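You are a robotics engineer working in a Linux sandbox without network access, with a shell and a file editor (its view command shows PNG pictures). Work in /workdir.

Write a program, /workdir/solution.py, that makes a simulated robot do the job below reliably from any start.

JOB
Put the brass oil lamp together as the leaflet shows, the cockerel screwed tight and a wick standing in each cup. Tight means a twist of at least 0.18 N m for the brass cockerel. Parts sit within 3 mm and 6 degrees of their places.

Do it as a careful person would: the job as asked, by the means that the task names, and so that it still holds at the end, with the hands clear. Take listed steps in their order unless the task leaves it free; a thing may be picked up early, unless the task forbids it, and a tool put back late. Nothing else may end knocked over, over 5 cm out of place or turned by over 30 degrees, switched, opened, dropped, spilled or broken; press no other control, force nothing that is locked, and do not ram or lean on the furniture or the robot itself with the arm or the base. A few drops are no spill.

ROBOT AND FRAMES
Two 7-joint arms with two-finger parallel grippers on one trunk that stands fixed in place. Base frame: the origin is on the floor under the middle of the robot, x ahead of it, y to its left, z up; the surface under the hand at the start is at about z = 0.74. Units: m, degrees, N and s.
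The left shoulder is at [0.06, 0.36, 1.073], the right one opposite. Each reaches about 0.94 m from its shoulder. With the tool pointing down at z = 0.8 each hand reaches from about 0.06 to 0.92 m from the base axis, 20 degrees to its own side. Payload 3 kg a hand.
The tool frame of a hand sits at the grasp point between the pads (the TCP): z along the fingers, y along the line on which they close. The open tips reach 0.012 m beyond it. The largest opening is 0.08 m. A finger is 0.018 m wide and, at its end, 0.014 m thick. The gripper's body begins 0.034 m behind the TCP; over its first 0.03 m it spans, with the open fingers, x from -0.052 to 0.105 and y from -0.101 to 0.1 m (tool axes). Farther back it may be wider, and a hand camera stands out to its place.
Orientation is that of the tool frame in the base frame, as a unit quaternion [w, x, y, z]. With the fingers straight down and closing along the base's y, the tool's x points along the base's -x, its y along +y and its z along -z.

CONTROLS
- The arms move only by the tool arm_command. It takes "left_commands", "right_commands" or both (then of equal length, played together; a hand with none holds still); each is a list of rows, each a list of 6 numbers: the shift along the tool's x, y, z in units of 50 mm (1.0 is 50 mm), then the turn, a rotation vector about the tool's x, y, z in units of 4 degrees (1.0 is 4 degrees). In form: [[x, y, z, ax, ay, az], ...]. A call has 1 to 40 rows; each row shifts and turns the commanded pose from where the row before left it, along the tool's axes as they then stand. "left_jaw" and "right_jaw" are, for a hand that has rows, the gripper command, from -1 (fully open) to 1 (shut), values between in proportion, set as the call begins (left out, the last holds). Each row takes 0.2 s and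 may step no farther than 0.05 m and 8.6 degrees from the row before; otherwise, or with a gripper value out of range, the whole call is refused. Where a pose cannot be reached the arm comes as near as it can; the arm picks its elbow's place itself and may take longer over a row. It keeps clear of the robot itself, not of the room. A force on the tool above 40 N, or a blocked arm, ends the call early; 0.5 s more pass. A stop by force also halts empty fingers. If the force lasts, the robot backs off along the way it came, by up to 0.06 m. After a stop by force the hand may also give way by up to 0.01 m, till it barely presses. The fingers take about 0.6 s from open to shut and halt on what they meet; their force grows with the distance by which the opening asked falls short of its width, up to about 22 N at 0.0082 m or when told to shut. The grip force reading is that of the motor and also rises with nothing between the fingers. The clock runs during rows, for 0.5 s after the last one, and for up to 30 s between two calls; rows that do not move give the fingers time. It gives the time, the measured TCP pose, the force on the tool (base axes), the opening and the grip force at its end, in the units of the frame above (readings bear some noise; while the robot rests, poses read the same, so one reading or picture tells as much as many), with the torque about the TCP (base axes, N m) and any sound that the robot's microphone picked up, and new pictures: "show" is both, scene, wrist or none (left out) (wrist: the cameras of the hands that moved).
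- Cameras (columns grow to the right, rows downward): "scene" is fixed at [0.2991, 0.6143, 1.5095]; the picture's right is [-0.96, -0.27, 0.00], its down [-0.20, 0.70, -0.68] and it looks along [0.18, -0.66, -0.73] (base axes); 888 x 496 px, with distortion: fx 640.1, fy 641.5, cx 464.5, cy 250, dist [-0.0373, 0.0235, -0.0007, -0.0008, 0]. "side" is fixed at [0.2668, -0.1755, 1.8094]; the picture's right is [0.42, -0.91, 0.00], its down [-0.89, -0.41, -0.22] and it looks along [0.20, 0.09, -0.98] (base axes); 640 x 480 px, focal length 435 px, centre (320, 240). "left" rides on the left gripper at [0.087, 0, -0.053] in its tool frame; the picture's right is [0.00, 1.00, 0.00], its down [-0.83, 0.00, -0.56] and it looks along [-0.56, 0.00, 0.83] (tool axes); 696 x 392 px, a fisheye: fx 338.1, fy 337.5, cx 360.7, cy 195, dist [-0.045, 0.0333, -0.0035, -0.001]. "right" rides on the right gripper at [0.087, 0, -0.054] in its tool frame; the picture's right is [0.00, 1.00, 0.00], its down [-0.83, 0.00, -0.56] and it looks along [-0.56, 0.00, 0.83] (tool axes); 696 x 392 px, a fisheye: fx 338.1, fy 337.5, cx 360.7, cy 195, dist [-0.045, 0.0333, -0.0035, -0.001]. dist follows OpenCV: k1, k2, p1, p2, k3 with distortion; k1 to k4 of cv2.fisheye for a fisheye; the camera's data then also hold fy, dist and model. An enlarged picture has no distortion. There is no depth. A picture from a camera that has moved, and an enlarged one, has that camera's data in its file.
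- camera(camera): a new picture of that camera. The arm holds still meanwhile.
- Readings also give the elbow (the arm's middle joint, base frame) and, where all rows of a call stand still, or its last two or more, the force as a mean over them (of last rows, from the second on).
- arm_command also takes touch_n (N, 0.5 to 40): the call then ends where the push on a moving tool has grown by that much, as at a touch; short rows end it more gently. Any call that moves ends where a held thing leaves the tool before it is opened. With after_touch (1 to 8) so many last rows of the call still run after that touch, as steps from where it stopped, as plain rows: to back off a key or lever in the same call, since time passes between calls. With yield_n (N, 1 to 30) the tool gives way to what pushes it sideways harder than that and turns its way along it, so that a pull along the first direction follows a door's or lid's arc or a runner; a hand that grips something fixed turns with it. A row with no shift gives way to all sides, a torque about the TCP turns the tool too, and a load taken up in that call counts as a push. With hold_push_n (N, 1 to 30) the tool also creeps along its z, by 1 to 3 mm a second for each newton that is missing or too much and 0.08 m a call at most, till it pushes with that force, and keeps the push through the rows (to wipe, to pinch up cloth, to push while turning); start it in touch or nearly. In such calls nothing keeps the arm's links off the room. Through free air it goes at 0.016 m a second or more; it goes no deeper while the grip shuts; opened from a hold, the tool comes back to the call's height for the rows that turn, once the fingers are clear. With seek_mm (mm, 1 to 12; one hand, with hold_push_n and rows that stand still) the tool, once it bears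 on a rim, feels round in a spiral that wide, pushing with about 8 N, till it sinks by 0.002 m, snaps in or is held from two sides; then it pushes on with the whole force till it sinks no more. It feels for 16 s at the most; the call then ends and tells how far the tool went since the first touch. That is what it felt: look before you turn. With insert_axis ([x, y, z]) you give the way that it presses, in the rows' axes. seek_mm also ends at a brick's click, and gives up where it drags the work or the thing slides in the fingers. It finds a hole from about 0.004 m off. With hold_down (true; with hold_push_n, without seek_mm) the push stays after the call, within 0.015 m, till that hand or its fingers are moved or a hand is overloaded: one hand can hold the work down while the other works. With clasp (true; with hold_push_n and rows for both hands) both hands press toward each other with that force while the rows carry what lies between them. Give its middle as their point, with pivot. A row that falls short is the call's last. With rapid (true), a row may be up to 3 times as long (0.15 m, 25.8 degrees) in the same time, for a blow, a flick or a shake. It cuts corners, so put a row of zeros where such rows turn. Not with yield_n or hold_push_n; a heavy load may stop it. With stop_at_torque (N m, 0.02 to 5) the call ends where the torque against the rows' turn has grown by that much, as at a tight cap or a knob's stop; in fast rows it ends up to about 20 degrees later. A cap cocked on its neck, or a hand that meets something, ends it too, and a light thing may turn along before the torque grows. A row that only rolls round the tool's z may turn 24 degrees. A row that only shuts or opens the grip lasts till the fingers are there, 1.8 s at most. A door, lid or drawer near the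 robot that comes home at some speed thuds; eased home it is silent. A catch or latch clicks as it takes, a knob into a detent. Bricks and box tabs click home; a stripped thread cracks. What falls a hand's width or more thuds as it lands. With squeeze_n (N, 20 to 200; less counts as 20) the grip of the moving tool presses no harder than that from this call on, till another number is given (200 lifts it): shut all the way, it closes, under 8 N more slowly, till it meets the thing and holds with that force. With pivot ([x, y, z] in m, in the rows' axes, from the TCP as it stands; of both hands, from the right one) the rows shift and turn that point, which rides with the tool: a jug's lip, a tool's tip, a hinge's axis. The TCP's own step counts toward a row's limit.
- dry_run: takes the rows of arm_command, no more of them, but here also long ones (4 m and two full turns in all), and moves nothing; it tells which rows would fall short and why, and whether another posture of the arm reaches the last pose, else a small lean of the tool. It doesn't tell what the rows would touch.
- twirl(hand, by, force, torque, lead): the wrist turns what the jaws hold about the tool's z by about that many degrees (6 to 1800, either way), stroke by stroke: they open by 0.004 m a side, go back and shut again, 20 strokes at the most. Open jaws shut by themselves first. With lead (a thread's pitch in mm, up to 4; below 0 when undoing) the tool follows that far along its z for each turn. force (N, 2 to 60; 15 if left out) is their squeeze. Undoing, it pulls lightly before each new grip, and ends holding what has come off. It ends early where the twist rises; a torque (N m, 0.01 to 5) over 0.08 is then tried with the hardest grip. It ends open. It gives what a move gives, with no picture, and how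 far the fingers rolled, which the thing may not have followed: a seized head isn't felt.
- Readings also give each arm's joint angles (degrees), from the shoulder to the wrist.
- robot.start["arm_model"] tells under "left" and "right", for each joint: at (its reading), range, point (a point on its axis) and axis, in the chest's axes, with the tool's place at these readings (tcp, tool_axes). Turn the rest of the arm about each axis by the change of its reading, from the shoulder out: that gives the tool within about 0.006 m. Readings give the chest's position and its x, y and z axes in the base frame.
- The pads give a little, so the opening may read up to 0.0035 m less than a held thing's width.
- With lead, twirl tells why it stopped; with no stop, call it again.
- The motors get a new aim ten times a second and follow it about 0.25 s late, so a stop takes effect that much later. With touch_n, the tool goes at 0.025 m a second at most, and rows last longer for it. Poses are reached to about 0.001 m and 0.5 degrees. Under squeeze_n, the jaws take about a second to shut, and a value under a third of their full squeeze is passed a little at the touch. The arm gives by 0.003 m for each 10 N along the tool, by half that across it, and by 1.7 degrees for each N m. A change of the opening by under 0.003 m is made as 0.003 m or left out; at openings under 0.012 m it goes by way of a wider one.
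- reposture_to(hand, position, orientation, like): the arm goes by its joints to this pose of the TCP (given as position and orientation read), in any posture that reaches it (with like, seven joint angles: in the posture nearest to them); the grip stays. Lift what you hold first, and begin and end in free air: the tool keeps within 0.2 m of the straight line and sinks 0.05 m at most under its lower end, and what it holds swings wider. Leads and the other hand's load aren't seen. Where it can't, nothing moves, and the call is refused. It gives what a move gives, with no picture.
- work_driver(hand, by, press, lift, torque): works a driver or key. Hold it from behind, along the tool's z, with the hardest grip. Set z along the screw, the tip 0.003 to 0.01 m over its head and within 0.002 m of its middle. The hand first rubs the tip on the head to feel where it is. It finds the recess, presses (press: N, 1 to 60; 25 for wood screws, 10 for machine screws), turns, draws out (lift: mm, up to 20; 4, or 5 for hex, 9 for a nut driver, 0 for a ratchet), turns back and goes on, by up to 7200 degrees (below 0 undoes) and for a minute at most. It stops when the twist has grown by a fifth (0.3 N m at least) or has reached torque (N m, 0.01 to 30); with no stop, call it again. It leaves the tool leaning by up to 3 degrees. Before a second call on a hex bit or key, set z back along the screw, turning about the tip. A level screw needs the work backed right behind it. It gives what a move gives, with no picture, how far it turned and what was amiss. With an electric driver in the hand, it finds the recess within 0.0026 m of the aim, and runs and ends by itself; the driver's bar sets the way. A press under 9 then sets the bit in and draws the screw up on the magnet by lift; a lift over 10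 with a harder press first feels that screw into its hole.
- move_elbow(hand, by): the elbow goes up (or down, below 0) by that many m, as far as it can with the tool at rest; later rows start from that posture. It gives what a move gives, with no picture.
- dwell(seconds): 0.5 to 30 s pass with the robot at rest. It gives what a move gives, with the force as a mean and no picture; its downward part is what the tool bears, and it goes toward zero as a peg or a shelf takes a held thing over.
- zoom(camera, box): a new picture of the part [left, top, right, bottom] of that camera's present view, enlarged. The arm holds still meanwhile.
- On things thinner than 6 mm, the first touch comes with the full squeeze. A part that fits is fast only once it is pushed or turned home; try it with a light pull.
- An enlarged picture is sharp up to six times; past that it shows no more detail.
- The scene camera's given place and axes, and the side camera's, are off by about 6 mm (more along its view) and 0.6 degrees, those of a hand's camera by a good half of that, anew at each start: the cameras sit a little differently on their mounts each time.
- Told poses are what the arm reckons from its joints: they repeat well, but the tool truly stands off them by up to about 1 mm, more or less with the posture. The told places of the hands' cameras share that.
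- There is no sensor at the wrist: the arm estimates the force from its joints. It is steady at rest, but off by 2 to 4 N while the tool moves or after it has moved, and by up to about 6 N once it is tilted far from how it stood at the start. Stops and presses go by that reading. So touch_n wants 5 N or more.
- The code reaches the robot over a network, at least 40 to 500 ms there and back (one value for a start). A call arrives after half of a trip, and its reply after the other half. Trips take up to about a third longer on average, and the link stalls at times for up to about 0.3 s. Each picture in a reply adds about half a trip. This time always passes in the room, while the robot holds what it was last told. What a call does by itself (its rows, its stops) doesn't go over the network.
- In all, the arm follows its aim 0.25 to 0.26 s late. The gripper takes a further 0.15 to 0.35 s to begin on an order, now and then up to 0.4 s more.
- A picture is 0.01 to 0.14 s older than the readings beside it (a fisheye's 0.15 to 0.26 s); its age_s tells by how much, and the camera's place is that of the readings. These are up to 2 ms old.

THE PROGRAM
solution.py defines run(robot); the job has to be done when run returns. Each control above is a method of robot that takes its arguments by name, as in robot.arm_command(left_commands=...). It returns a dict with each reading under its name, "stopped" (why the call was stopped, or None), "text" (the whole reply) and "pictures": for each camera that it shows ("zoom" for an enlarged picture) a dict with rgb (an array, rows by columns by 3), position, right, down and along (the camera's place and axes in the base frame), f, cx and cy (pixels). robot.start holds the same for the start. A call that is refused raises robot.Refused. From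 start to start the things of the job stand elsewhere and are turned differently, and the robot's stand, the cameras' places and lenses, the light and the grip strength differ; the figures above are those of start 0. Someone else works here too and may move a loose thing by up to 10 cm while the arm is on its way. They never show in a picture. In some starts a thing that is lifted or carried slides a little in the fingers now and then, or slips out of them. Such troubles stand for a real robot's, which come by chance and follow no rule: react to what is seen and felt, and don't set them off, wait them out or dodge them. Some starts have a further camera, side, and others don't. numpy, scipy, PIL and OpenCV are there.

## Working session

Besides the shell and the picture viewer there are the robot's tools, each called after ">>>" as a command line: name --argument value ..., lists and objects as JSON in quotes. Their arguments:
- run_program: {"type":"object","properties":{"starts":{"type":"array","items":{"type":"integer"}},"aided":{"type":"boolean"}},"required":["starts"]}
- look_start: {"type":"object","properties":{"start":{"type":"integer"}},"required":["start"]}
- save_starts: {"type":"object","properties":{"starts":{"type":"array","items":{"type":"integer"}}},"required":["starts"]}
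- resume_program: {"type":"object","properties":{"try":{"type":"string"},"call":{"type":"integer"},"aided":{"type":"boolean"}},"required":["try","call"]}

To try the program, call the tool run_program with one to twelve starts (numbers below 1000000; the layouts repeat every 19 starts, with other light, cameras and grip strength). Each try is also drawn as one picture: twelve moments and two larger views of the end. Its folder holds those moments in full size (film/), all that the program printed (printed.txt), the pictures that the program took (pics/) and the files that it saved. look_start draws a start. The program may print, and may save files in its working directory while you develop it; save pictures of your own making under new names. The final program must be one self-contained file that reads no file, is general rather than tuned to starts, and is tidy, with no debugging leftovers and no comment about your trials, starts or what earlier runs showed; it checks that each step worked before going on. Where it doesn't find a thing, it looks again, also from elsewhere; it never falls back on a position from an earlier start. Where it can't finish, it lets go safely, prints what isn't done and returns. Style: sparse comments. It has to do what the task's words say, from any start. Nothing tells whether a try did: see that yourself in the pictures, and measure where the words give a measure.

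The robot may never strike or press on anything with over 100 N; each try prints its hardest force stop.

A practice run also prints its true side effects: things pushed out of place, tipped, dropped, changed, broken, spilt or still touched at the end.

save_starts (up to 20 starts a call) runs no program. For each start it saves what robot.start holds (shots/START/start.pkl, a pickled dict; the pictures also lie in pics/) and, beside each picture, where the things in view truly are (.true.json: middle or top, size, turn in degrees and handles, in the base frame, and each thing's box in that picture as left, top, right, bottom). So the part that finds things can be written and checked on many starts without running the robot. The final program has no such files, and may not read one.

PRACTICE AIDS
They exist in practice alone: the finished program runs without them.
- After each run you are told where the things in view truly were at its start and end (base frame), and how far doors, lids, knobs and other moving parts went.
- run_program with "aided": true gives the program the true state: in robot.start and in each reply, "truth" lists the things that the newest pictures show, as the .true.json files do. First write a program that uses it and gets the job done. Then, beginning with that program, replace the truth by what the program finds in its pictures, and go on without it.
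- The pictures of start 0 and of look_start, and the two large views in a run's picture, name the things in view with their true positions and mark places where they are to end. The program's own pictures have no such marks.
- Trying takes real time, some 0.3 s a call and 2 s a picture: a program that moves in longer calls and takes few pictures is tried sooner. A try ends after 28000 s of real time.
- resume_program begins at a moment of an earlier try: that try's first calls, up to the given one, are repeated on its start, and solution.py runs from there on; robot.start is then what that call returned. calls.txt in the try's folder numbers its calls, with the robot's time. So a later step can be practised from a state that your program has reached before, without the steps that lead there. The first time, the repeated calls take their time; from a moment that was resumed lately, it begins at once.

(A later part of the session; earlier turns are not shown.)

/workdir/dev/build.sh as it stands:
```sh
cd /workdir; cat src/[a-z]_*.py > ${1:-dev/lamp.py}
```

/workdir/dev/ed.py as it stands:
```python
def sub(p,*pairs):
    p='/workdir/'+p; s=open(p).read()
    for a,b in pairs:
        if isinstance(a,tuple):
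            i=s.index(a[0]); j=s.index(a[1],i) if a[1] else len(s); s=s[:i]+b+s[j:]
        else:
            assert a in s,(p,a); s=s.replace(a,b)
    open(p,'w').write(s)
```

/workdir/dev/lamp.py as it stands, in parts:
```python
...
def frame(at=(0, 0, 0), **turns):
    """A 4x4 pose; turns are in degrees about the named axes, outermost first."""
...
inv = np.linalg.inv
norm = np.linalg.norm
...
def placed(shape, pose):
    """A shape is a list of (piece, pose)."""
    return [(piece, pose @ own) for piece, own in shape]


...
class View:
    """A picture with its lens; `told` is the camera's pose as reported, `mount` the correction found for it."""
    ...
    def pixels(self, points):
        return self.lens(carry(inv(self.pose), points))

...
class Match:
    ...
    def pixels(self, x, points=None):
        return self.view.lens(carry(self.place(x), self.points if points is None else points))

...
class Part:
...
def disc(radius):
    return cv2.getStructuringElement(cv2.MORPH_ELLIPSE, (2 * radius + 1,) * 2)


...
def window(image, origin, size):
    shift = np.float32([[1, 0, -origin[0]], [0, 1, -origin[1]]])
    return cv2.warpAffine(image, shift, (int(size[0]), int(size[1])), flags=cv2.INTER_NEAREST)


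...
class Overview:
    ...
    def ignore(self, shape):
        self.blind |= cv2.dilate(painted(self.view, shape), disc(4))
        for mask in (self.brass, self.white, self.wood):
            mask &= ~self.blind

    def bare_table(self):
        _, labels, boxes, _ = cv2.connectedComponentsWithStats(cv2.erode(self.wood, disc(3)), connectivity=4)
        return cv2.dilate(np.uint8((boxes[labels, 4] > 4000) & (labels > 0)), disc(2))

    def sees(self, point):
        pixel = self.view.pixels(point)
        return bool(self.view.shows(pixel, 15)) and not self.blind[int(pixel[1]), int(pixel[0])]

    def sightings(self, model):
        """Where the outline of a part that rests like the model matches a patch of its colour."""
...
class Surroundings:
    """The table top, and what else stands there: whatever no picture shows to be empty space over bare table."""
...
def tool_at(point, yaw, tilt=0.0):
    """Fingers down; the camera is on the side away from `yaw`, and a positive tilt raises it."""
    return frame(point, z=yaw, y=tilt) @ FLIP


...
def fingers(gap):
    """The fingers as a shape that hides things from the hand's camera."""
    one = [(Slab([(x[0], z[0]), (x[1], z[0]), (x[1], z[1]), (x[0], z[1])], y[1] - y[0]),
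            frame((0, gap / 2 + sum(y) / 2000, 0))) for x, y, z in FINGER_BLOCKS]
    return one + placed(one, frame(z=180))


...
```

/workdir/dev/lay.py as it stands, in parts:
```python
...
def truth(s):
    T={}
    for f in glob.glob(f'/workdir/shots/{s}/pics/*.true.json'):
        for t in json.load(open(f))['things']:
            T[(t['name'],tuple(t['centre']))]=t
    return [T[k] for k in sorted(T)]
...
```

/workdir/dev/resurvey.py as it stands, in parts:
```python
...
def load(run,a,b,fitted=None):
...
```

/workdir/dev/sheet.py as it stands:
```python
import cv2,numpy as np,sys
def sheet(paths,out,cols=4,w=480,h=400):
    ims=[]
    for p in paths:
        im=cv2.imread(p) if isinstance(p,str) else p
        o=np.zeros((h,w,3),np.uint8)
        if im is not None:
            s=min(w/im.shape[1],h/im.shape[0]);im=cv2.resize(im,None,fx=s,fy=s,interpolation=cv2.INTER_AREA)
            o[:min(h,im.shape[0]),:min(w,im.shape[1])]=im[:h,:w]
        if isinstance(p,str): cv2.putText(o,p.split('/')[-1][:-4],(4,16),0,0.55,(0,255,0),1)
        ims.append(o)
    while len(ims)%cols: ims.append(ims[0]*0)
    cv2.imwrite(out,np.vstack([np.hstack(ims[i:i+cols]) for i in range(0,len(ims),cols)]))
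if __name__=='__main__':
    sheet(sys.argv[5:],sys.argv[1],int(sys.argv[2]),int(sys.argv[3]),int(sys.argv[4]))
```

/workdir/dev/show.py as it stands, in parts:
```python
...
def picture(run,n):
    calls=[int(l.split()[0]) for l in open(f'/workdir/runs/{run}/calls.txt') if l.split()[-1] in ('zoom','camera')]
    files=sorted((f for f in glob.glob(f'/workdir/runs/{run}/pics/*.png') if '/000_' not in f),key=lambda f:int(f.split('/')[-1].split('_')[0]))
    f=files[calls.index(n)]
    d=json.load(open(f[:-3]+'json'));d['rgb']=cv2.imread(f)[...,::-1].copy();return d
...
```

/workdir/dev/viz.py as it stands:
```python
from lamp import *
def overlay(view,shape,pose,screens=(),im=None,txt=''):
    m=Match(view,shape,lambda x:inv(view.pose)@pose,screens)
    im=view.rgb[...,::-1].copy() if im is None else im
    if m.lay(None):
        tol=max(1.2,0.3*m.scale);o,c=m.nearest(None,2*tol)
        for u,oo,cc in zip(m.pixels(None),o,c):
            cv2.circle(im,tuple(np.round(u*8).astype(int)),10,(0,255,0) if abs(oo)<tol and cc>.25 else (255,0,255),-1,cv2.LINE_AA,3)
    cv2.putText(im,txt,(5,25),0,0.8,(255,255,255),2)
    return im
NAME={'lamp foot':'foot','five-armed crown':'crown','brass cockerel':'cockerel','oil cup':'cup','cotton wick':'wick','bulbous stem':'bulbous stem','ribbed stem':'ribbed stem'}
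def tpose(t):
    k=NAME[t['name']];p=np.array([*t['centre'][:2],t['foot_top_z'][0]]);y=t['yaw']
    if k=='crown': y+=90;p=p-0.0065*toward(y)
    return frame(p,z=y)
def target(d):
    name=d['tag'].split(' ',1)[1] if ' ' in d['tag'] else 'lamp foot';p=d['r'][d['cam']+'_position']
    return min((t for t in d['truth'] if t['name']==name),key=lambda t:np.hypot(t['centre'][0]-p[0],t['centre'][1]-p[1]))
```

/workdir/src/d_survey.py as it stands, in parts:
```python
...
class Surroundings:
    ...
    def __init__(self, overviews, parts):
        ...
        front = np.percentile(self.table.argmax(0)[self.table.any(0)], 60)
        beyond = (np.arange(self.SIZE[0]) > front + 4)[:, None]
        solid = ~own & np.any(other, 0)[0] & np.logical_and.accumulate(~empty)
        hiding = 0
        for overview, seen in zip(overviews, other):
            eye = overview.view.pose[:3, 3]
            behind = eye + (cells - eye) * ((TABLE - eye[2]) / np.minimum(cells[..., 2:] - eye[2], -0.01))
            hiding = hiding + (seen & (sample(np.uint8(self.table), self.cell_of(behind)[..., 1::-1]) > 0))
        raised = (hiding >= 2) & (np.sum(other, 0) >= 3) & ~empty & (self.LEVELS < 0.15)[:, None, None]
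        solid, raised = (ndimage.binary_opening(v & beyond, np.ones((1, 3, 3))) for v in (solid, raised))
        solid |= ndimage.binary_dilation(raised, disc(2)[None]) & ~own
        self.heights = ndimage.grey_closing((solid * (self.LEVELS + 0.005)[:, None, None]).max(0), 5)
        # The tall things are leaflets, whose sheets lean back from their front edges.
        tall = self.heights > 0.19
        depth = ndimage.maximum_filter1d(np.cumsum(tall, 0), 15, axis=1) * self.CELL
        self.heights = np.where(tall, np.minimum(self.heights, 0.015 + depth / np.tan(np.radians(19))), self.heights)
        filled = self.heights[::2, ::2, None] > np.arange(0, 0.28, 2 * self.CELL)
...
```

View /workdir/dev/a.jpg

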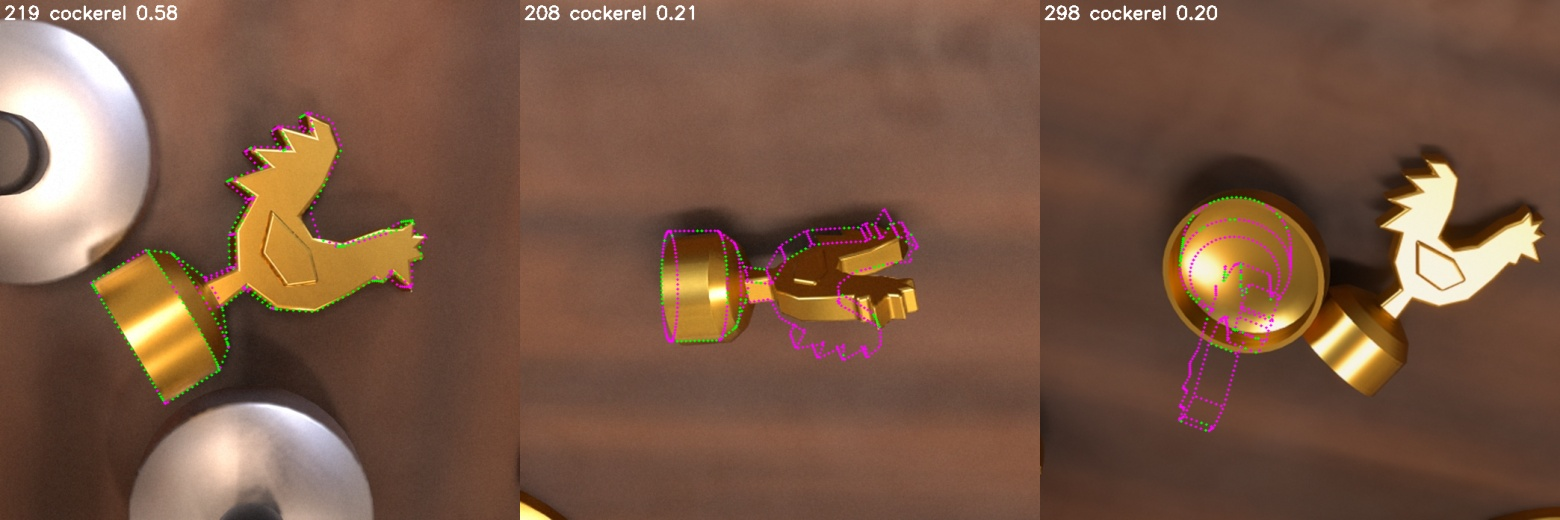

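```bash
cd /workdir; cat runs/015_start*/log.txt | grep "TRUTH new" | awk '{i=index($0,"TRUTH new"); print substr($0,i+10)}' | python3 -c "
import sys,re,collections
C=collections.Counter()
for l in sys.stdin:
    m=re.match(r'(.*) \[(.*?)\] tilt (\d+)',l); c=eval(m.group(2))
    if c[2]<.785 and c[2]>.7 and int(m.group(3))>3: C[m.group(1),int(m.group(3)),c[2]]+=1
for k in sorted(C): print(k,C[k])
"; python3 - <<'EOF'
import re,glob,collections
D=collections.defaultdict(list)
for f in sorted(glob.glob('/workdir/runs/015_start*/log.txt')):
    fits=[]
    for l in open(f):
        m=re.search(r'fit ([a-z ]+?)(/\d+)? s=([\d.]+) d.*err\(([-\d. ]+)\) tilt(\d+)',l)
        if m: fits.append((m.group(2) or '/0',float(m.group(3)),[float(x) for x in m.group(4).split()],int(m.group(5))))
        elif 'close_look' in l:
            k=re.search(r'close_look -> ([a-z ]+) (r[\d.]+)',l); b=max(fits,key=lambda x:x[1]); d=(b[2][0]**2+b[2][1]**2)**.5
            D[k.group(1),k.group(2),b[3] if d<25 else 'phantom'].append(f"{b[1]:.2f}{b[0] if b[0]!='/0' else ''}"[1:]); fits=[]
        elif 'examine' in l or 'still' in l or 'load' in l: fits=[]
for k in sorted(D,key=str):
    v=sorted(D[k]); print(k,len(v),*(v if len(v)<12 else v[:7]+['..']+v[-4:]))
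EOF
```

```text
('brass cockerel', 79, 0.761) 1
('brass cockerel', 102, 0.75) 7
('bulbous stem', 75, 0.761) 3
('bulbous stem', 105, 0.76) 2
('bulbous stem', 109, 0.762) 1
('cotton wick', 90, 0.749) 2
('cotton wick', 108, 0.746) 3
('oil cup', 14, 0.753) 1
('oil cup', 23, 0.754) 1
('oil cup', 180, 0.751) 3
('ribbed stem', 90, 0.753) 4
('bulbous stem', 'r0.012', 0) 20 .83 .83 .84 .84 .85 .86 .87 .. .91 .92 .92 .94
('bulbous stem', 'r0.012', 105) 2 .79/105 .79/105
('bulbous stem', 'r0.012', 75) 3 .58/72 .58/72 .62/72
('bulbous stem', 'r0.02', 0) 6 .85 .85 .86 .86 .87 .87
('bulbous stem', 'r0.02', 109) 12 .25/105 .25/72 .26/105 .26/72 .26/72 .31/72 .45/105 .. .46/105 .47/105 .47/105 .49/105
('bulbous stem', 'r0.02', 75) 1 .59/72
('cockerel', 'r0.012', 0) 16 .69 .69 .71 .72 .75 .75 .77 .. .83 .83 .83 .84
('cockerel', 'r0.012', 102) 9 .52/102 .55/102 .56/102 .56/102 .57/102 .58/102 .58/102 .59/102 .66/102
('cockerel', 'r0.02', 'phantom') 15 .16 .16 .16/102 .17/102 .17/102 .18 .18 .. .22 .22 .23/102 .24
('cockerel', 'r0.02', 0) 19 .58 .60 .60 .60 .61 .61 .61 .. .70 .71 .72 .72
('cockerel', 'r0.02', 102) 12 .25 .48/102 .50/102 .50/102 .51/102 .51/102 .51/102 .. .52/102 .52/102 .55/102 .62/102
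('cockerel', 'r0.02', 79) 7 .19/102 .21/102 .22 .22 .24/102 .25 .26
('crown', 'r0.012', 0) 12 .58 .63 .69 .72 .73 .74 .74 .. .76 .77 .78 .78
('crown', 'r0.02', 0) 2 .76 .78
('cup', 'r0.012', 0) 31 .78 .82 .83 .85 .85 .86 .87 .. .97 .97 .97 .99
('cup', 'r0.012', 14) 16 .35/44 .39 .40 .41 .41/44 .56 .60 .. .76/44 .76/44 .76/44 .77/44
('cup', 'r0.012', 180) 4 .80/180 .80/180 .81/180 .82/180
('cup', 'r0.02', 'phantom') 13 .10/44 .12/44 .12/44 .13/44 .14/44 .17/44 .18/44 .. .22/44 .30/44 .31/44 .34/44
('cup', 'r0.02', 0) 3 .70 .87 .88
('cup', 'r0.02', 14) 9 .22/180 .23/44 .24/44 .48/44 .48/44 .49/44 .50/44 .55/44 .57/44
('cup', 'r0.02', 180) 2 .71/180 .74/180
('cup', 'r0.02', 23) 12 .31 .31 .36/44 .37/44 .38/44 .39/44 .41/44 .. .44/44 .46/44 .48/44 .51/44
('ribbed stem', 'r0.012', 0) 14 .84 .84 .84 .86 .86 .86 .87 .. .88 .89 .91 .91
('ribbed stem', 'r0.012', 90) 4 .67/90 .67/90 .74/90 .74/90
('ribbed stem', 'r0.02', 'phantom') 3 .22 .23/90 .27
('ribbed stem', 'r0.02', 90) 7 .22/90 .23 .34 .39/90 .65/90 .70/90 .79/90
('wick', 'r0.012', 0) 22 .00 .00 .00 .93 .94 .94 .95 .. .99 .99 .99 .99
('wick', 'r0.012', 108) 6 .82/108 .88/108 .89/108 .91/108 .97/108 .98/108
('wick', 'r0.012', 90) 3 .81/90 .82/90 .83/90
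('wick', 'r0.02', 108) 1 .93/108
('wick', 'r0.02', 90) 1 .79/90
```

```bash
cd /workdir; python3 dev/show.py 015_start38 258 261 264 015_start45 127 130 015_start47 $(grep -m1 -E "close_look.*cup r0.02.*tilt23" runs/015_start47/log.txt | sed 's/^\[\([0-9]*\).*/\1/'); grep -l "tilt 23" runs/015*/log.txt; grep -E "tilt ?23" runs/015_start4[0-9]/log.txt | grep -v " fit " | cut -c1-190 | head -8
```

```text
runs/015_start47/log.txt
runs/015_start47/log.txt:[70 122s]    TRUTH new oil cup [0.613, 0.289, 0.754] tilt 23 [0.732, 0.776]
runs/015_start47/log.txt:[87 146s]    close_look -> cup r0.02 from 0.91/0 (0.628,0.238) None err(15.4 -50.7 8.0) tilt23 1.4s
runs/015_start47/log.txt:[90 152s]    close_look -> cup r0.02 from 0.91/0 (0.628,0.238) None err(15.4 -50.7 8.0) tilt23 1.5s
runs/015_start47/log.txt:[93 159s]    close_look -> cup r0.02 from 0.91/0 (0.628,0.238) None err(15.4 -50.7 8.0) tilt23 1.5s
runs/015_start47/log.txt:[96 163s]    close_look -> cup r0.02 from 0.73/0 (0.613,0.284) None err(-0.2 -4.7 8.0) tilt23 1.4s
runs/015_start47/log.txt:[99 169s]    close_look -> cup r0.02 from 0.73/0 (0.613,0.284) None err(-0.2 -4.7 8.0) tilt23 1.6s
runs/015_start47/log.txt:[102 176s]    close_look -> cup r0.02 from 0.73/0 (0.613,0.284) None err(-0.2 -4.7 8.0) tilt23 1.5s
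runs/015_start47/log.txt:[105 180s]    close_look -> cup r0.02 from 0.71/0 (0.591,0.232) None err(-21.9 -56.9 8.0) tilt23 1.6s
```

View /workdir/dev/a.jpg

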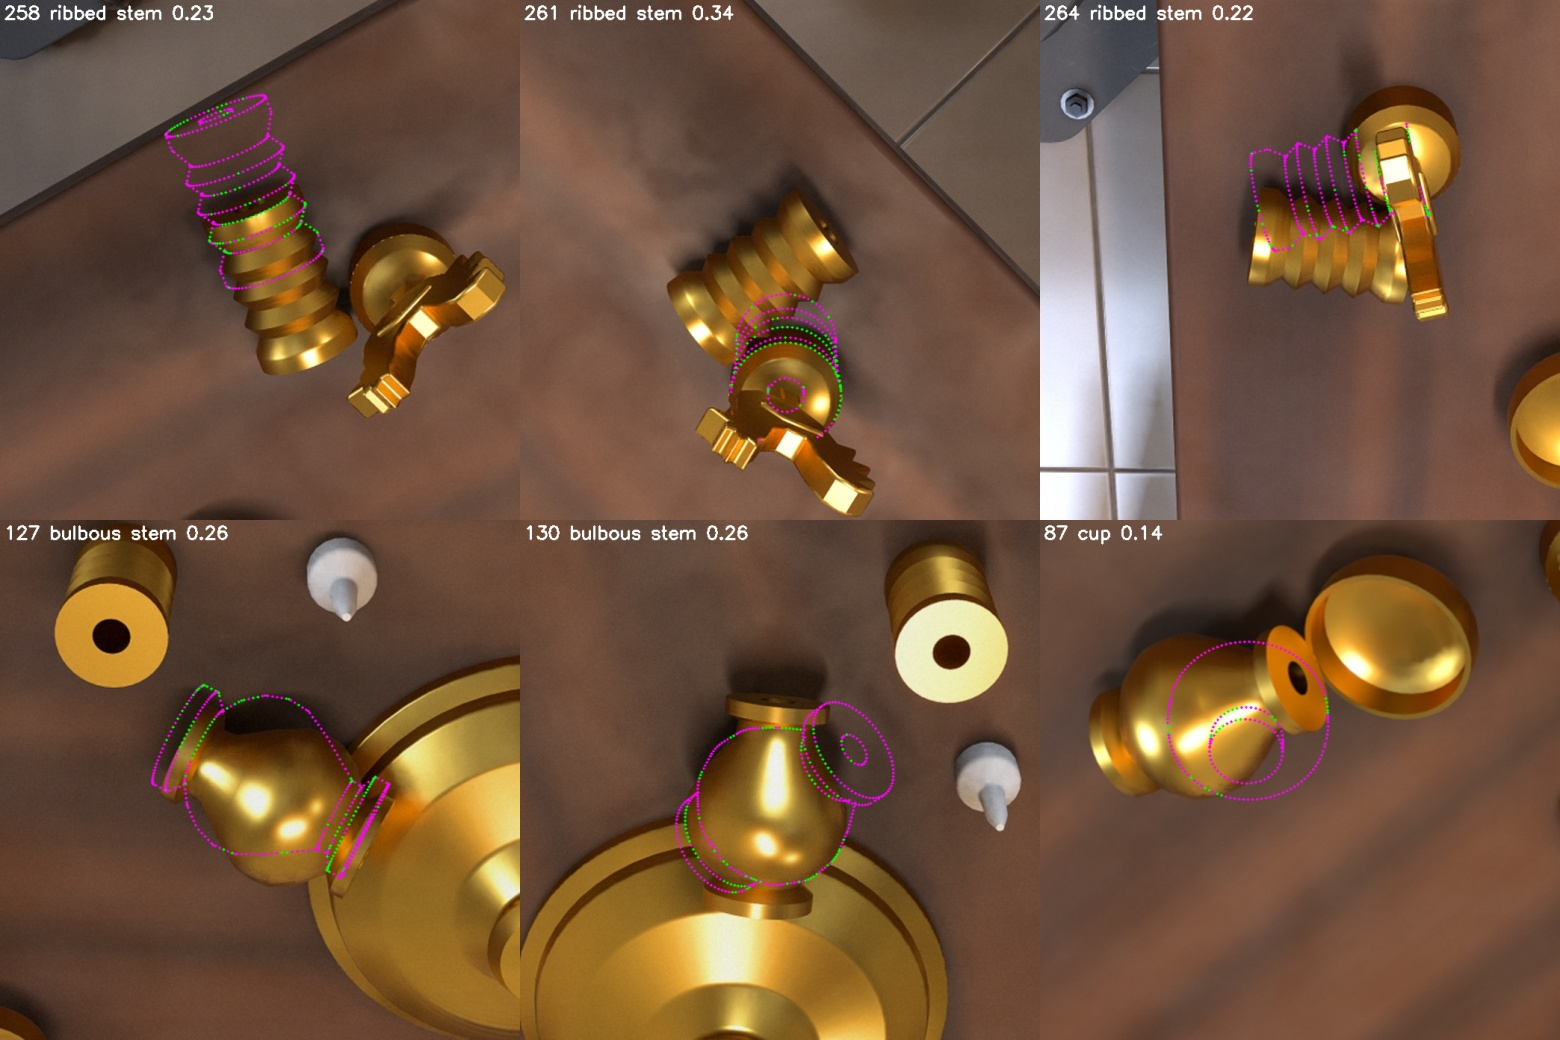

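```bash
cd /workdir; cat > dev/t7.py <<'EOF'
from resurvey import *
run='015_start46'
lamp_pose,loose,room=pickle.load(open(f'/workdir/runs/{run}/state.pkl','rb'))
pts=room['points'];T=tool_at((.590,.420,.757),-268,25)
n=pts[(norm(pts[:,:2]-(.65,.5),axis=1)<.25)]
print('highest',n[:,2].max(), n[n[:,2]>n[:,2].max()-.011].round(2).tolist()[:40])
calls=[int(l.split()[0]) for l in open(f'/workdir/runs/{run}/calls.txt') if l.split()[-1]=='camera']
ims=[]
for c in (calls[0],calls[6]):
    v=View(picture(run,c));im=cv2.resize(v.rgb[...,::-1],None,fx=1.5,fy=1.5)
    for p in v.pixels(n[n[:,2]>.8]): cv2.circle(im,(int(p[0]*1.5),int(p[1]*1.5)),1,(0,255,0),-1)
    ims.append(im)
cv2.imwrite('/workdir/dev/a.jpg',np.vstack(ims))
import json
for t in json.load(open('/workdir/shots/8/pics/000_scene.true.json')):
    if t['centre'][1]>.36 and 'lamp' not in t['name']: print(t['name'],t['centre'],t.get('size'),t.get('foot_top_z'))
EOF
cd dev; python3 t7.py
```

```text
highest 0.945 [[0.89, 0.49, 0.94], [0.89, 0.5, 0.94], [0.89, 0.5, 0.94], [0.89, 0.51, 0.94], [0.89, 0.51, 0.94], [0.89, 0.52, 0.94], [0.89, 0.52, 0.94], [0.89, 0.53, 0.94], [0.89, 0.53, 0.94], [0.89, 0.54, 0.94], [0.89, 0.54, 0.94], [0.89, 0.55, 0.94], [0.89, 0.55, 0.94], [0.89, 0.56, 0.94], [0.89, 0.56, 0.94]]Traceback (most recent call last):
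  File "/workdir/dev/t7.py", line 16, in <module>
    if t['centre'][1]>.36 and 'lamp' not in t['name']: print(t['name'],t['centre'],t.get('size'),t.get('foot_top_z'))
       ~^^^^^^^^^^
TypeError: string indices must be integers, not 'str'
```

View /workdir/dev/a.jpg

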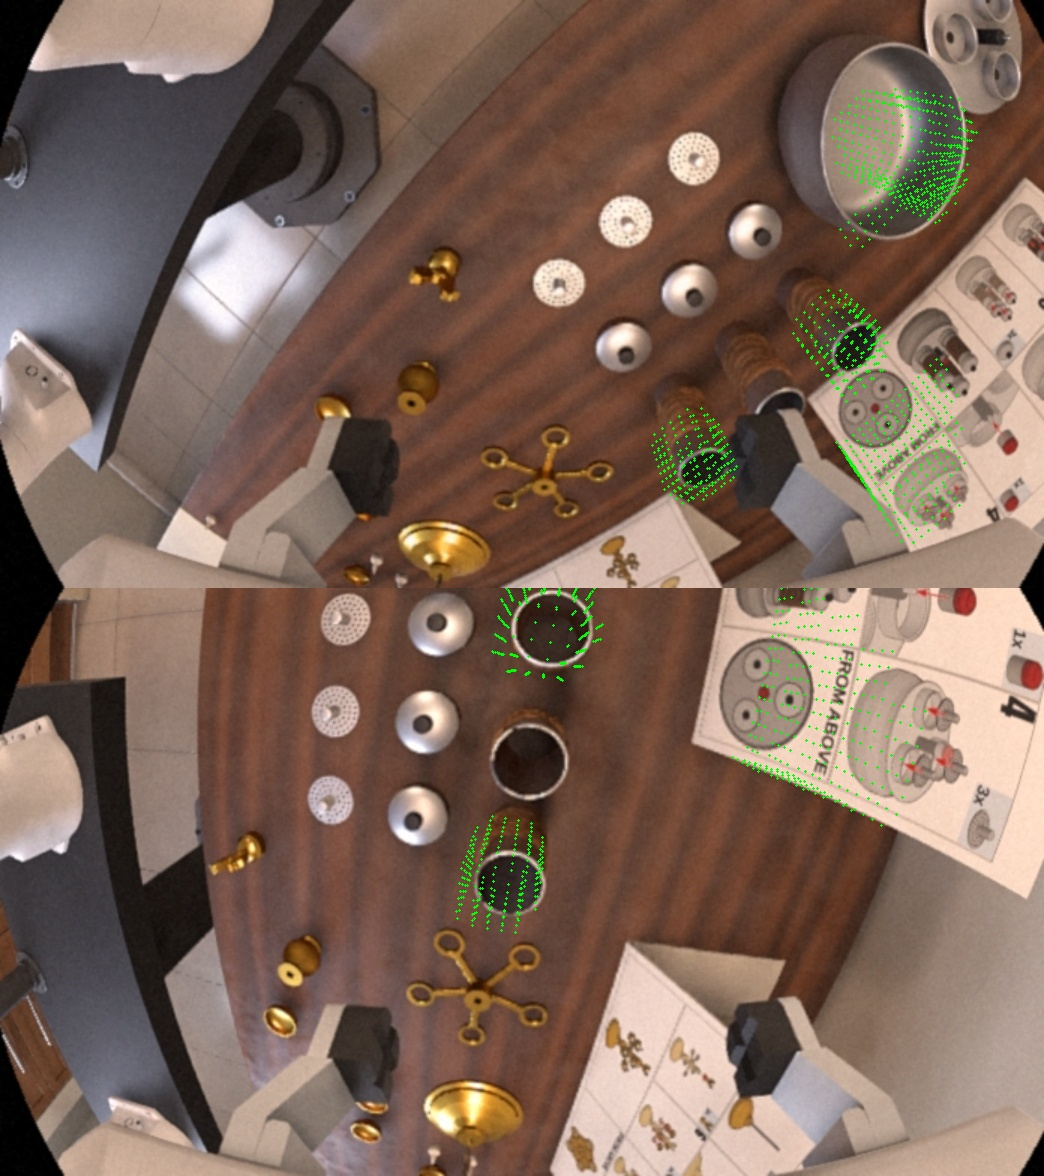

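```bash
cd /workdir; cat dev/lay.py | head -12; cat > dev/t8.py <<'EOF'
from resurvey import *
from lay import truth
import re
for f in sorted(glob.glob('/workdir/runs/01[1-5]_start*/state.pkl')):
    run=f.split('/')[-2];s=int(run.split('start')[1])%19
    H=pickle.load(open(f,'rb'))[2]['heights']
    T=truth(s);T=list(T.values()) if isinstance(T,dict) else T
    tubes=sorted({tuple(t['centre']) for t in T if t['name']=='pittu tube'},key=lambda c:c[1])
    out=[]
    for c in tubes:
        r,k=np.round((np.array(c[:2])-(.1,-.75))/.005).astype(int);out.append('%.2f'%np.percentile(H[r-3:r+4,k-3:k+4],30))
    print(run[:3]+run[9:],*out,end=' | ')
EOF
cd dev; python3 t8.py
```

```text
import pickle,json,glob,numpy as np,cv2
def truth(s):
    T={}
    for f in glob.glob(f'/workdir/shots/{s}/pics/*.true.json'):
        for t in json.load(open(f))['things']:
            T[(t['name'],tuple(t['centre']))]=t
    return [T[k] for k in sorted(T)]
if __name__=='__main__':
    ims=[]
    from collections import defaultdict
    A=defaultdict(list)
    for s in range(19):
01310 | 01311 | 01312 | 01313 0.15 | 01315 0.14 | 01316 0.00 | 01317 | 01318 | 0136 0.00 | 0137 0.15 | 0138 0.15 | 0139 | 01411 | 01413 0.15 | 01417 | 01419 | 01420 | 01421 | 01422 | 01423 | 01424 | 01433 | 0147 0.15 | 0149 | 01538 | 01539 | 01540 | 01541 | 01542 | 01543 | 01544 0.15 | 01545 0.14 | 01546 0.14 | 01547 | 01548 | 01549 | 
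```

```bash
cd /workdir; cat > dev/t8.py <<'EOF'
from resurvey import *
ims=[]
for f in sorted(glob.glob('/workdir/runs/01[3-5]_start*/state.pkl')):
    run=f.split('/')[-2];s=int(run.split('start')[1])%19
    H=pickle.load(open(f,'rb'))[2]['heights'][60:150,205:300]
    im=cv2.resize(cv2.applyColorMap(np.uint8(np.clip(H[::-1,::-1]/.28,0,1)*255),cv2.COLORMAP_JET),None,fx=1.6,fy=1.6,interpolation=cv2.INTER_NEAREST)
    cv2.putText(im,f'{run[1:3]}_{run[9:]} L{s}',(2,138),0,.45,(255,255,255),1);im[:1]=255;im[:,:1]=255;ims.append(im)
cv2.imwrite('/workdir/dev/a.jpg',np.vstack([np.hstack(ims[i:i+9]) for i in range(0,36,9)]))
EOF
cd dev; python3 t8.py
```

```text
(no output)
```

View /workdir/dev/a.jpg

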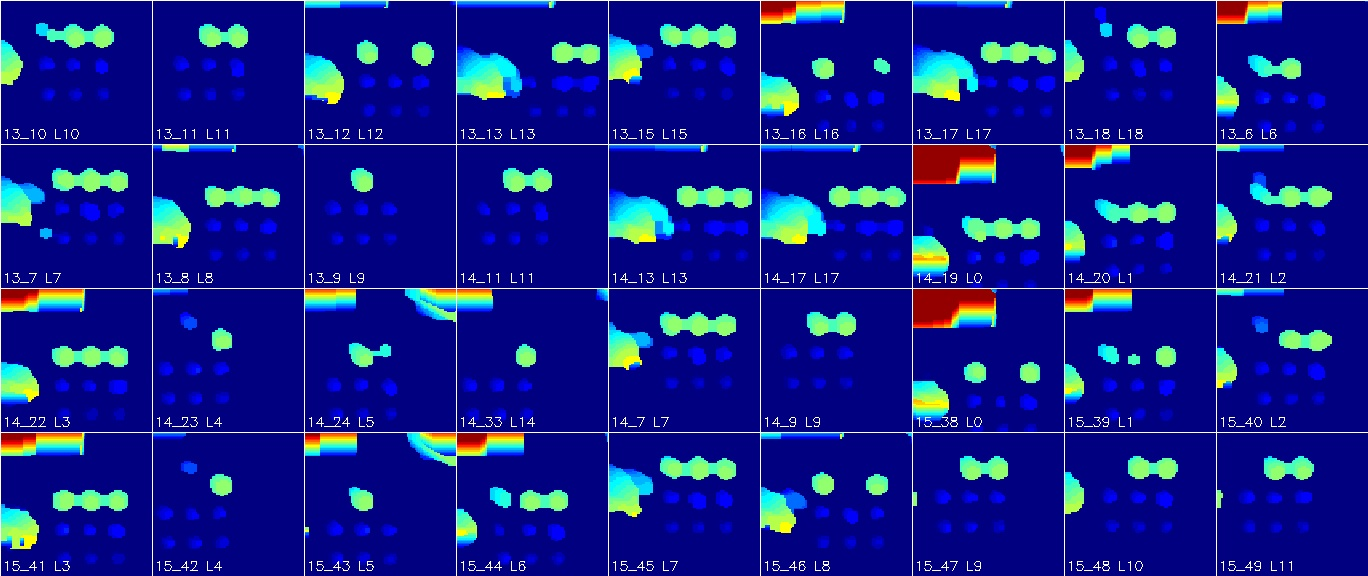

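```bash
cd /workdir; cat > dev/t9.py <<'EOF'
from resurvey import *
ims=[]
for run,at in (('015_start43',(.635,.53)),('013_start9',(.735,.53))):
    calls=[int(l.split()[0]) for l in open(f'/workdir/runs/{run}/calls.txt') if l.split()[-1]=='camera']
    O,R=load(run,calls[0],calls[7]);row=[];row2=[]
    for o in O[::2]:
        c=o.view.pixels(np.array([*at,.83])).astype(int);im=o.view.rgb[...,::-1].copy();m=im.copy();b=o.bare_table()>0
        m[b]=m[b]*.6+np.array([0,80,0])
        row.append(cv2.resize(window(im,c-110,(220,220)),(330,330)));row2.append(cv2.resize(window(m,c-110,(220,220)),(330,330)))
    ims+=[np.hstack(row),np.hstack(row2)]
cv2.imwrite('/workdir/dev/a.jpg',np.vstack(ims))
EOF
cd dev; python3 t9.py
```

```text
(no output)
```

View /workdir/dev/a.jpg

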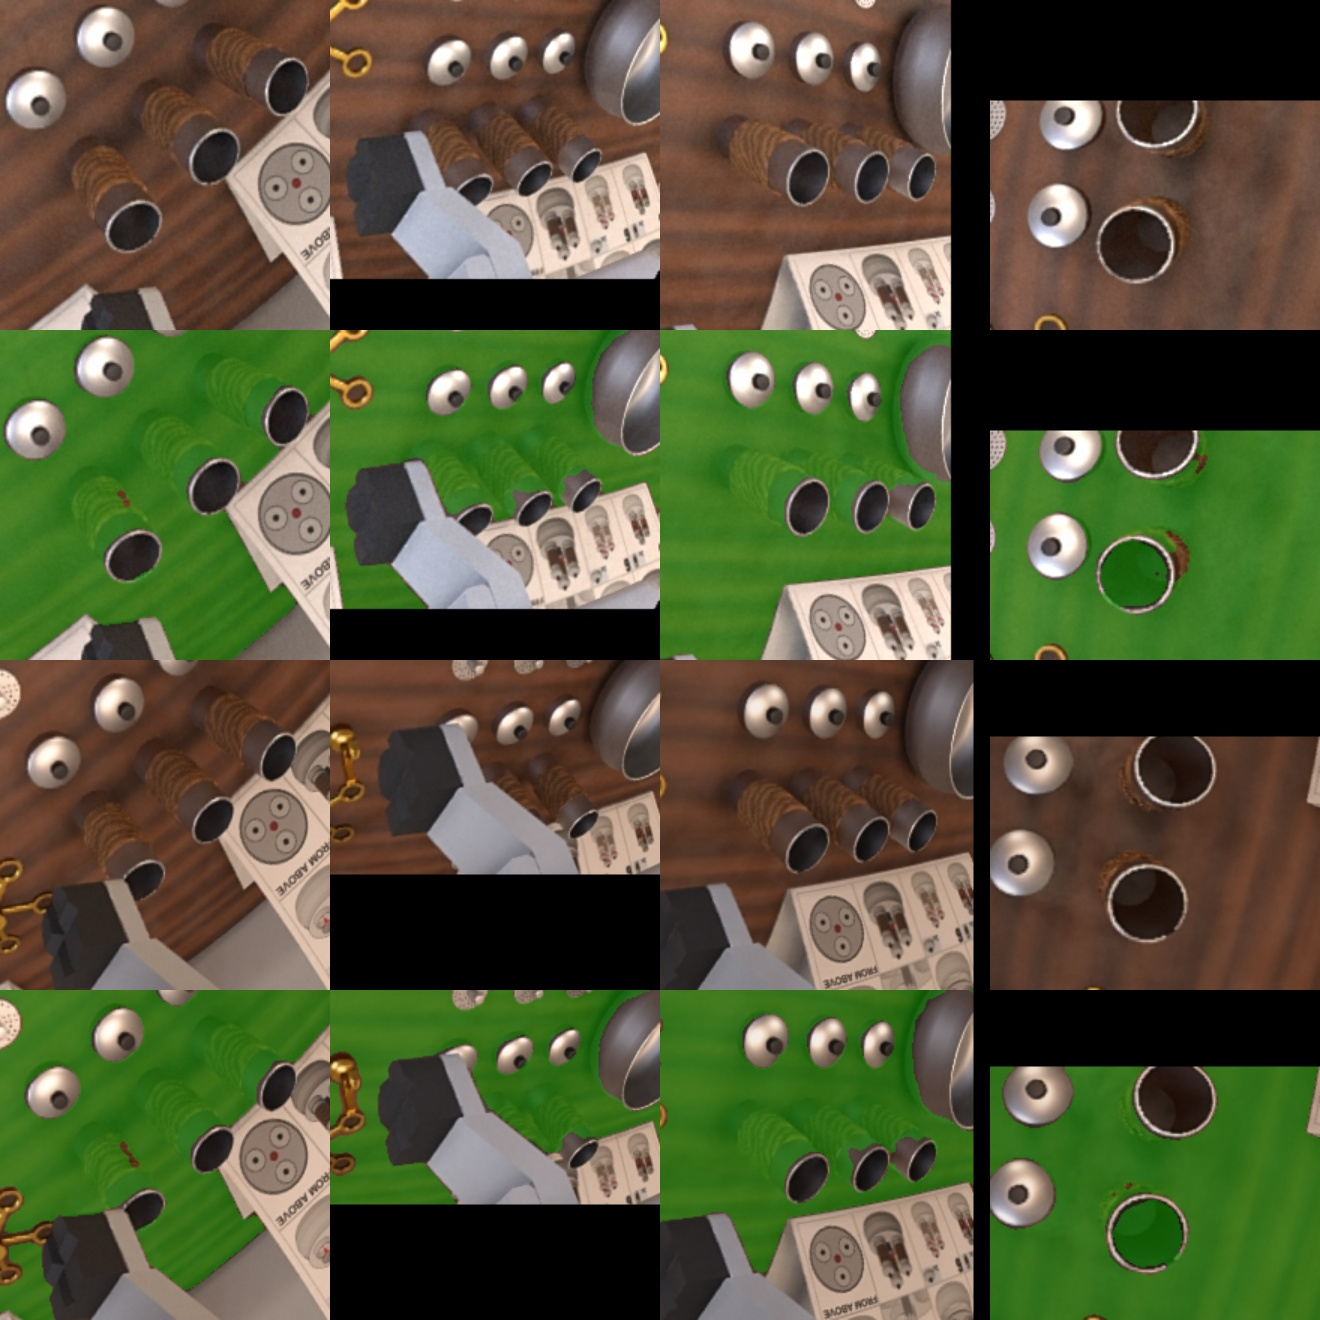

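```bash
cd /workdir; cat > dev/rooms.py <<'EOF'
from resurvey import *
import lamp
CAM=frame((.087,0,-.053));CAM[:3,:3]=np.array([[0,1,0],[-.83,0,-.56],[-.56,0,.83]]).T
def first(run):
    calls=[int(l.split()[0]) for l in open(f'/workdir/runs/{run}/calls.txt') if l.split()[-1]=='camera']
    O,R=load(run,calls[0],calls[7]);pose,loose,_=pickle.load(open(f'/workdir/runs/{run}/state.pkl','rb'))
    parts=[Part(k,T) for k,T in loose]
    for o in O:
        o.ignore(placed(fingers(.08),o.view.told@inv(CAM)))
        for p in parts:o.ignore(p.shape)
    return O,parts+[Part('foot',pose)]
def tile(run):
    O,parts=first(run);H=Surroundings(O,parts).heights[20:180,60:300]
    im=cv2.applyColorMap(np.uint8(np.clip(H[::-1,::-1]/.28,0,1)**.6*255),cv2.COLORMAP_JET)
    cv2.putText(im,f'{run[1:3]}_{run[9:]}',(2,155),0,.45,(255,255,255),1);im[:1]=255;im[:,:1]=255;return im
if __name__=='__main__':
    from multiprocessing import Pool
    runs=[f.split('/')[-2] for f in sorted(glob.glob('/workdir/runs/01[3-5]_start*/state.pkl'))]
    with Pool(2) as P: ims=P.map(tile,runs)
    cv2.imwrite('/workdir/dev/a.jpg',np.vstack([np.hstack(ims[i:i+6]) for i in range(0,36,6)]))
EOF
python3 - <<'EOF'
import sys; sys.path.insert(0,'/workdir/dev')
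from ed import sub
sub('src/d_survey.py',(("    def bare_table(self):","    def sees"),'''    def bare_table(self):
        """Wood that joins up with the open table; the inside of a vessel may have the same colour."""
        _, labels, boxes, _ = cv2.connectedComponentsWithStats(cv2.erode(self.wood, disc(7)), connectivity=4)
        bare, wood = np.uint8((boxes[labels, 4] > 3000) & (labels > 0)), cv2.erode(self.wood, disc(3))
        for _ in range(5):
            bare = cv2.dilate(bare, disc(2)) & wood
        return cv2.dilate(bare, disc(2))

'''))
EOF
sh dev/build.sh; cd dev; time OMP_NUM_THREADS=1 python3 rooms.py
```

```text
real	0m31.798s
user	0m55.213s
sys	0m1.876s
```

View /workdir/dev/a.jpg

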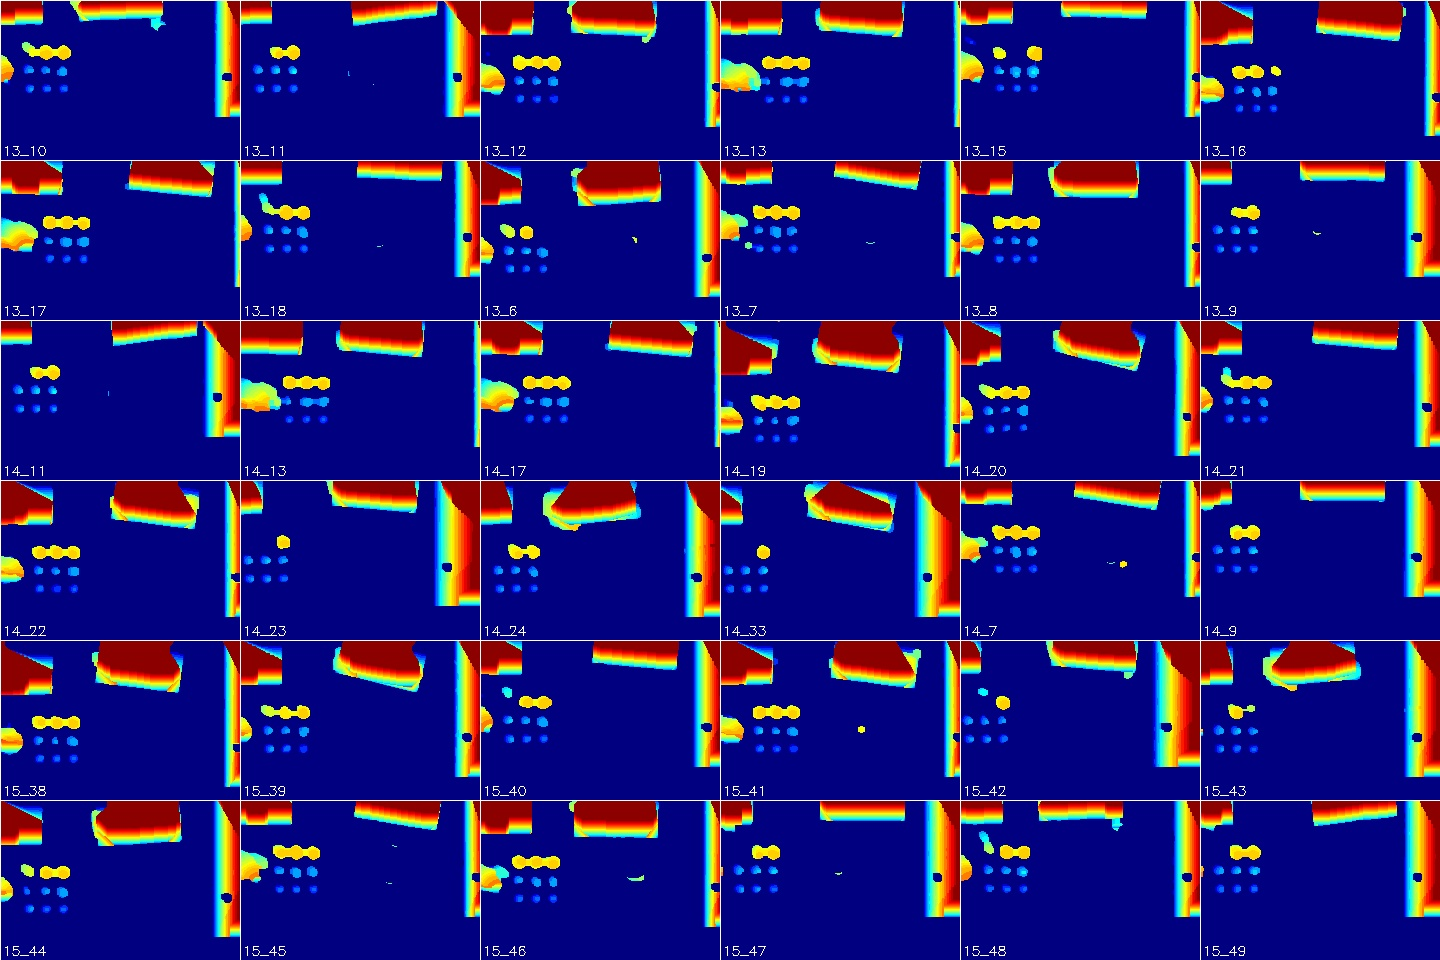

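```bash
cd /workdir; python3 - <<'EOF'
import sys; sys.path.insert(0,'/workdir/dev')
from ed import sub
sub('src/d_survey.py',(("    def bare_table(self):","    def sees"),'''    def bare_table(self):
        """Wood that joins up with the open table; the inside of a vessel's rim may have the same colour."""
        wood = cv2.erode(self.wood, disc(3))
        rims = cv2.dilate(1 - (self.wood | cv2.dilate(self.brass | self.blind, disc(3))), disc(2))
        for rim in cv2.findContours(rims, cv2.RETR_LIST, cv2.CHAIN_APPROX_SIMPLE)[0]:
            if max(cv2.boundingRect(rim)[2:]) < 100:
                cv2.fillConvexPoly(wood, cv2.convexHull(rim), 0)
        _, labels, boxes, _ = cv2.connectedComponentsWithStats(wood, connectivity=4)
        return cv2.dilate(np.uint8((boxes[labels, 4] > 4000) & (labels > 0)), disc(2))

'''),("(hiding >= 2) & (np.sum(other, 0) >= 3) & ~empty","(hiding >= 2) & ~empty"))
EOF
sh dev/build.sh; cd dev; time OMP_NUM_THREADS=1 python3 rooms.py
```

```text
real	0m31.659s
user	0m55.266s
sys	0m2.079s
```

View /workdir/dev/a.jpg

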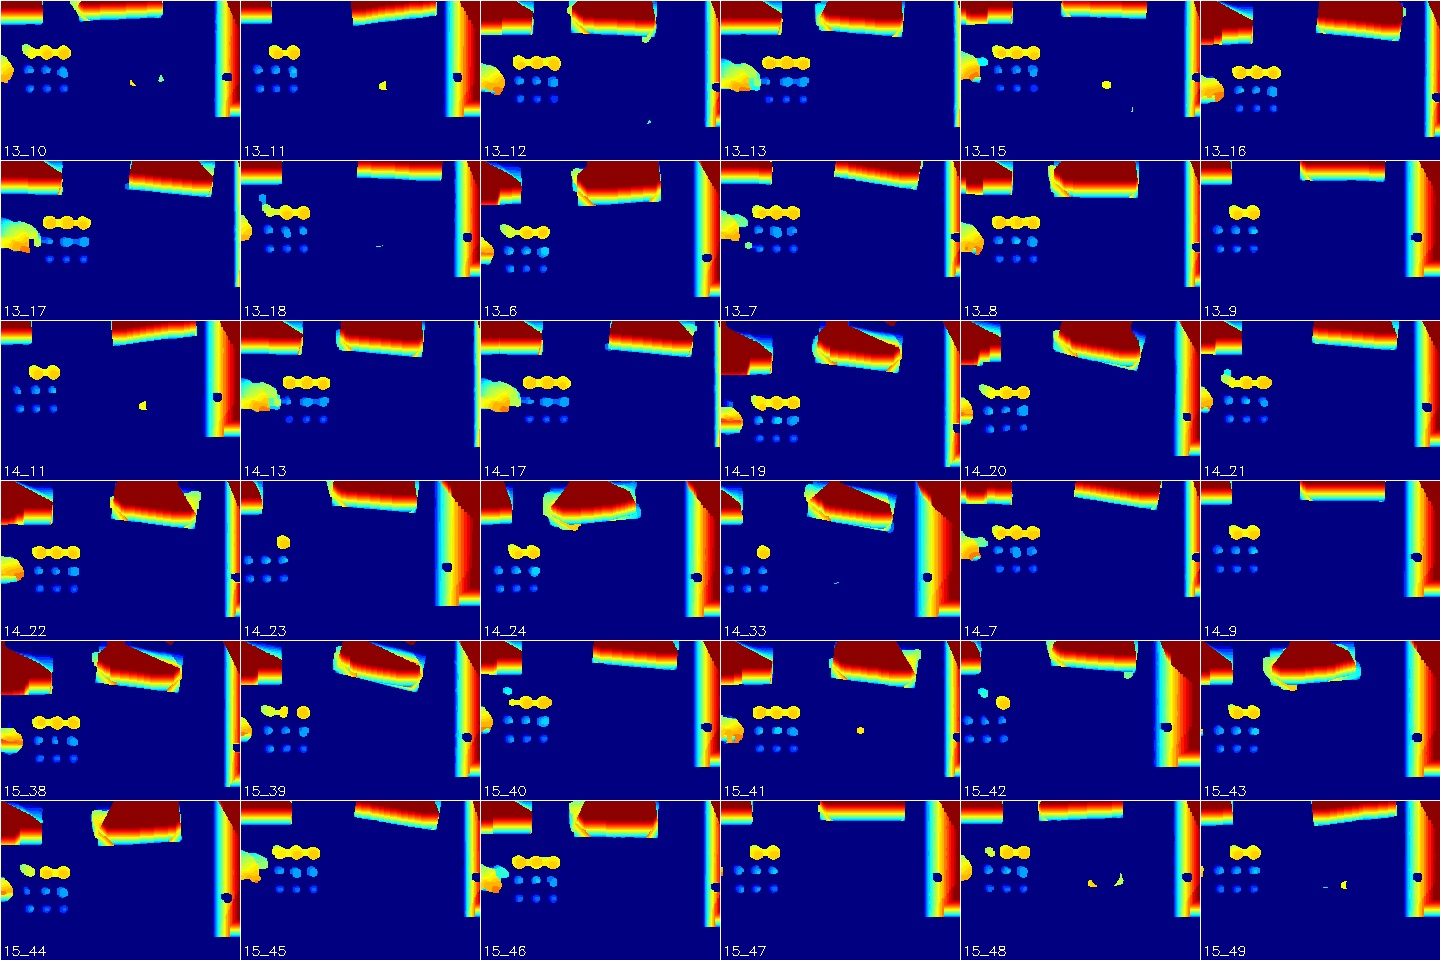

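```bash
cd /workdir; python3 - <<'EOF'
import sys; sys.path.insert(0,'/workdir/dev')
from ed import sub
sub('src/d_survey.py',("(hiding >= 2) & ~empty","(hiding >= 2) & (np.sum(other, 0) >= 3) & ~empty"))
EOF
sh dev/build.sh; cd dev; time OMP_NUM_THREADS=1 python3 rooms.py
```

```text
real	0m31.346s
user	0m55.010s
sys	0m1.846s
```

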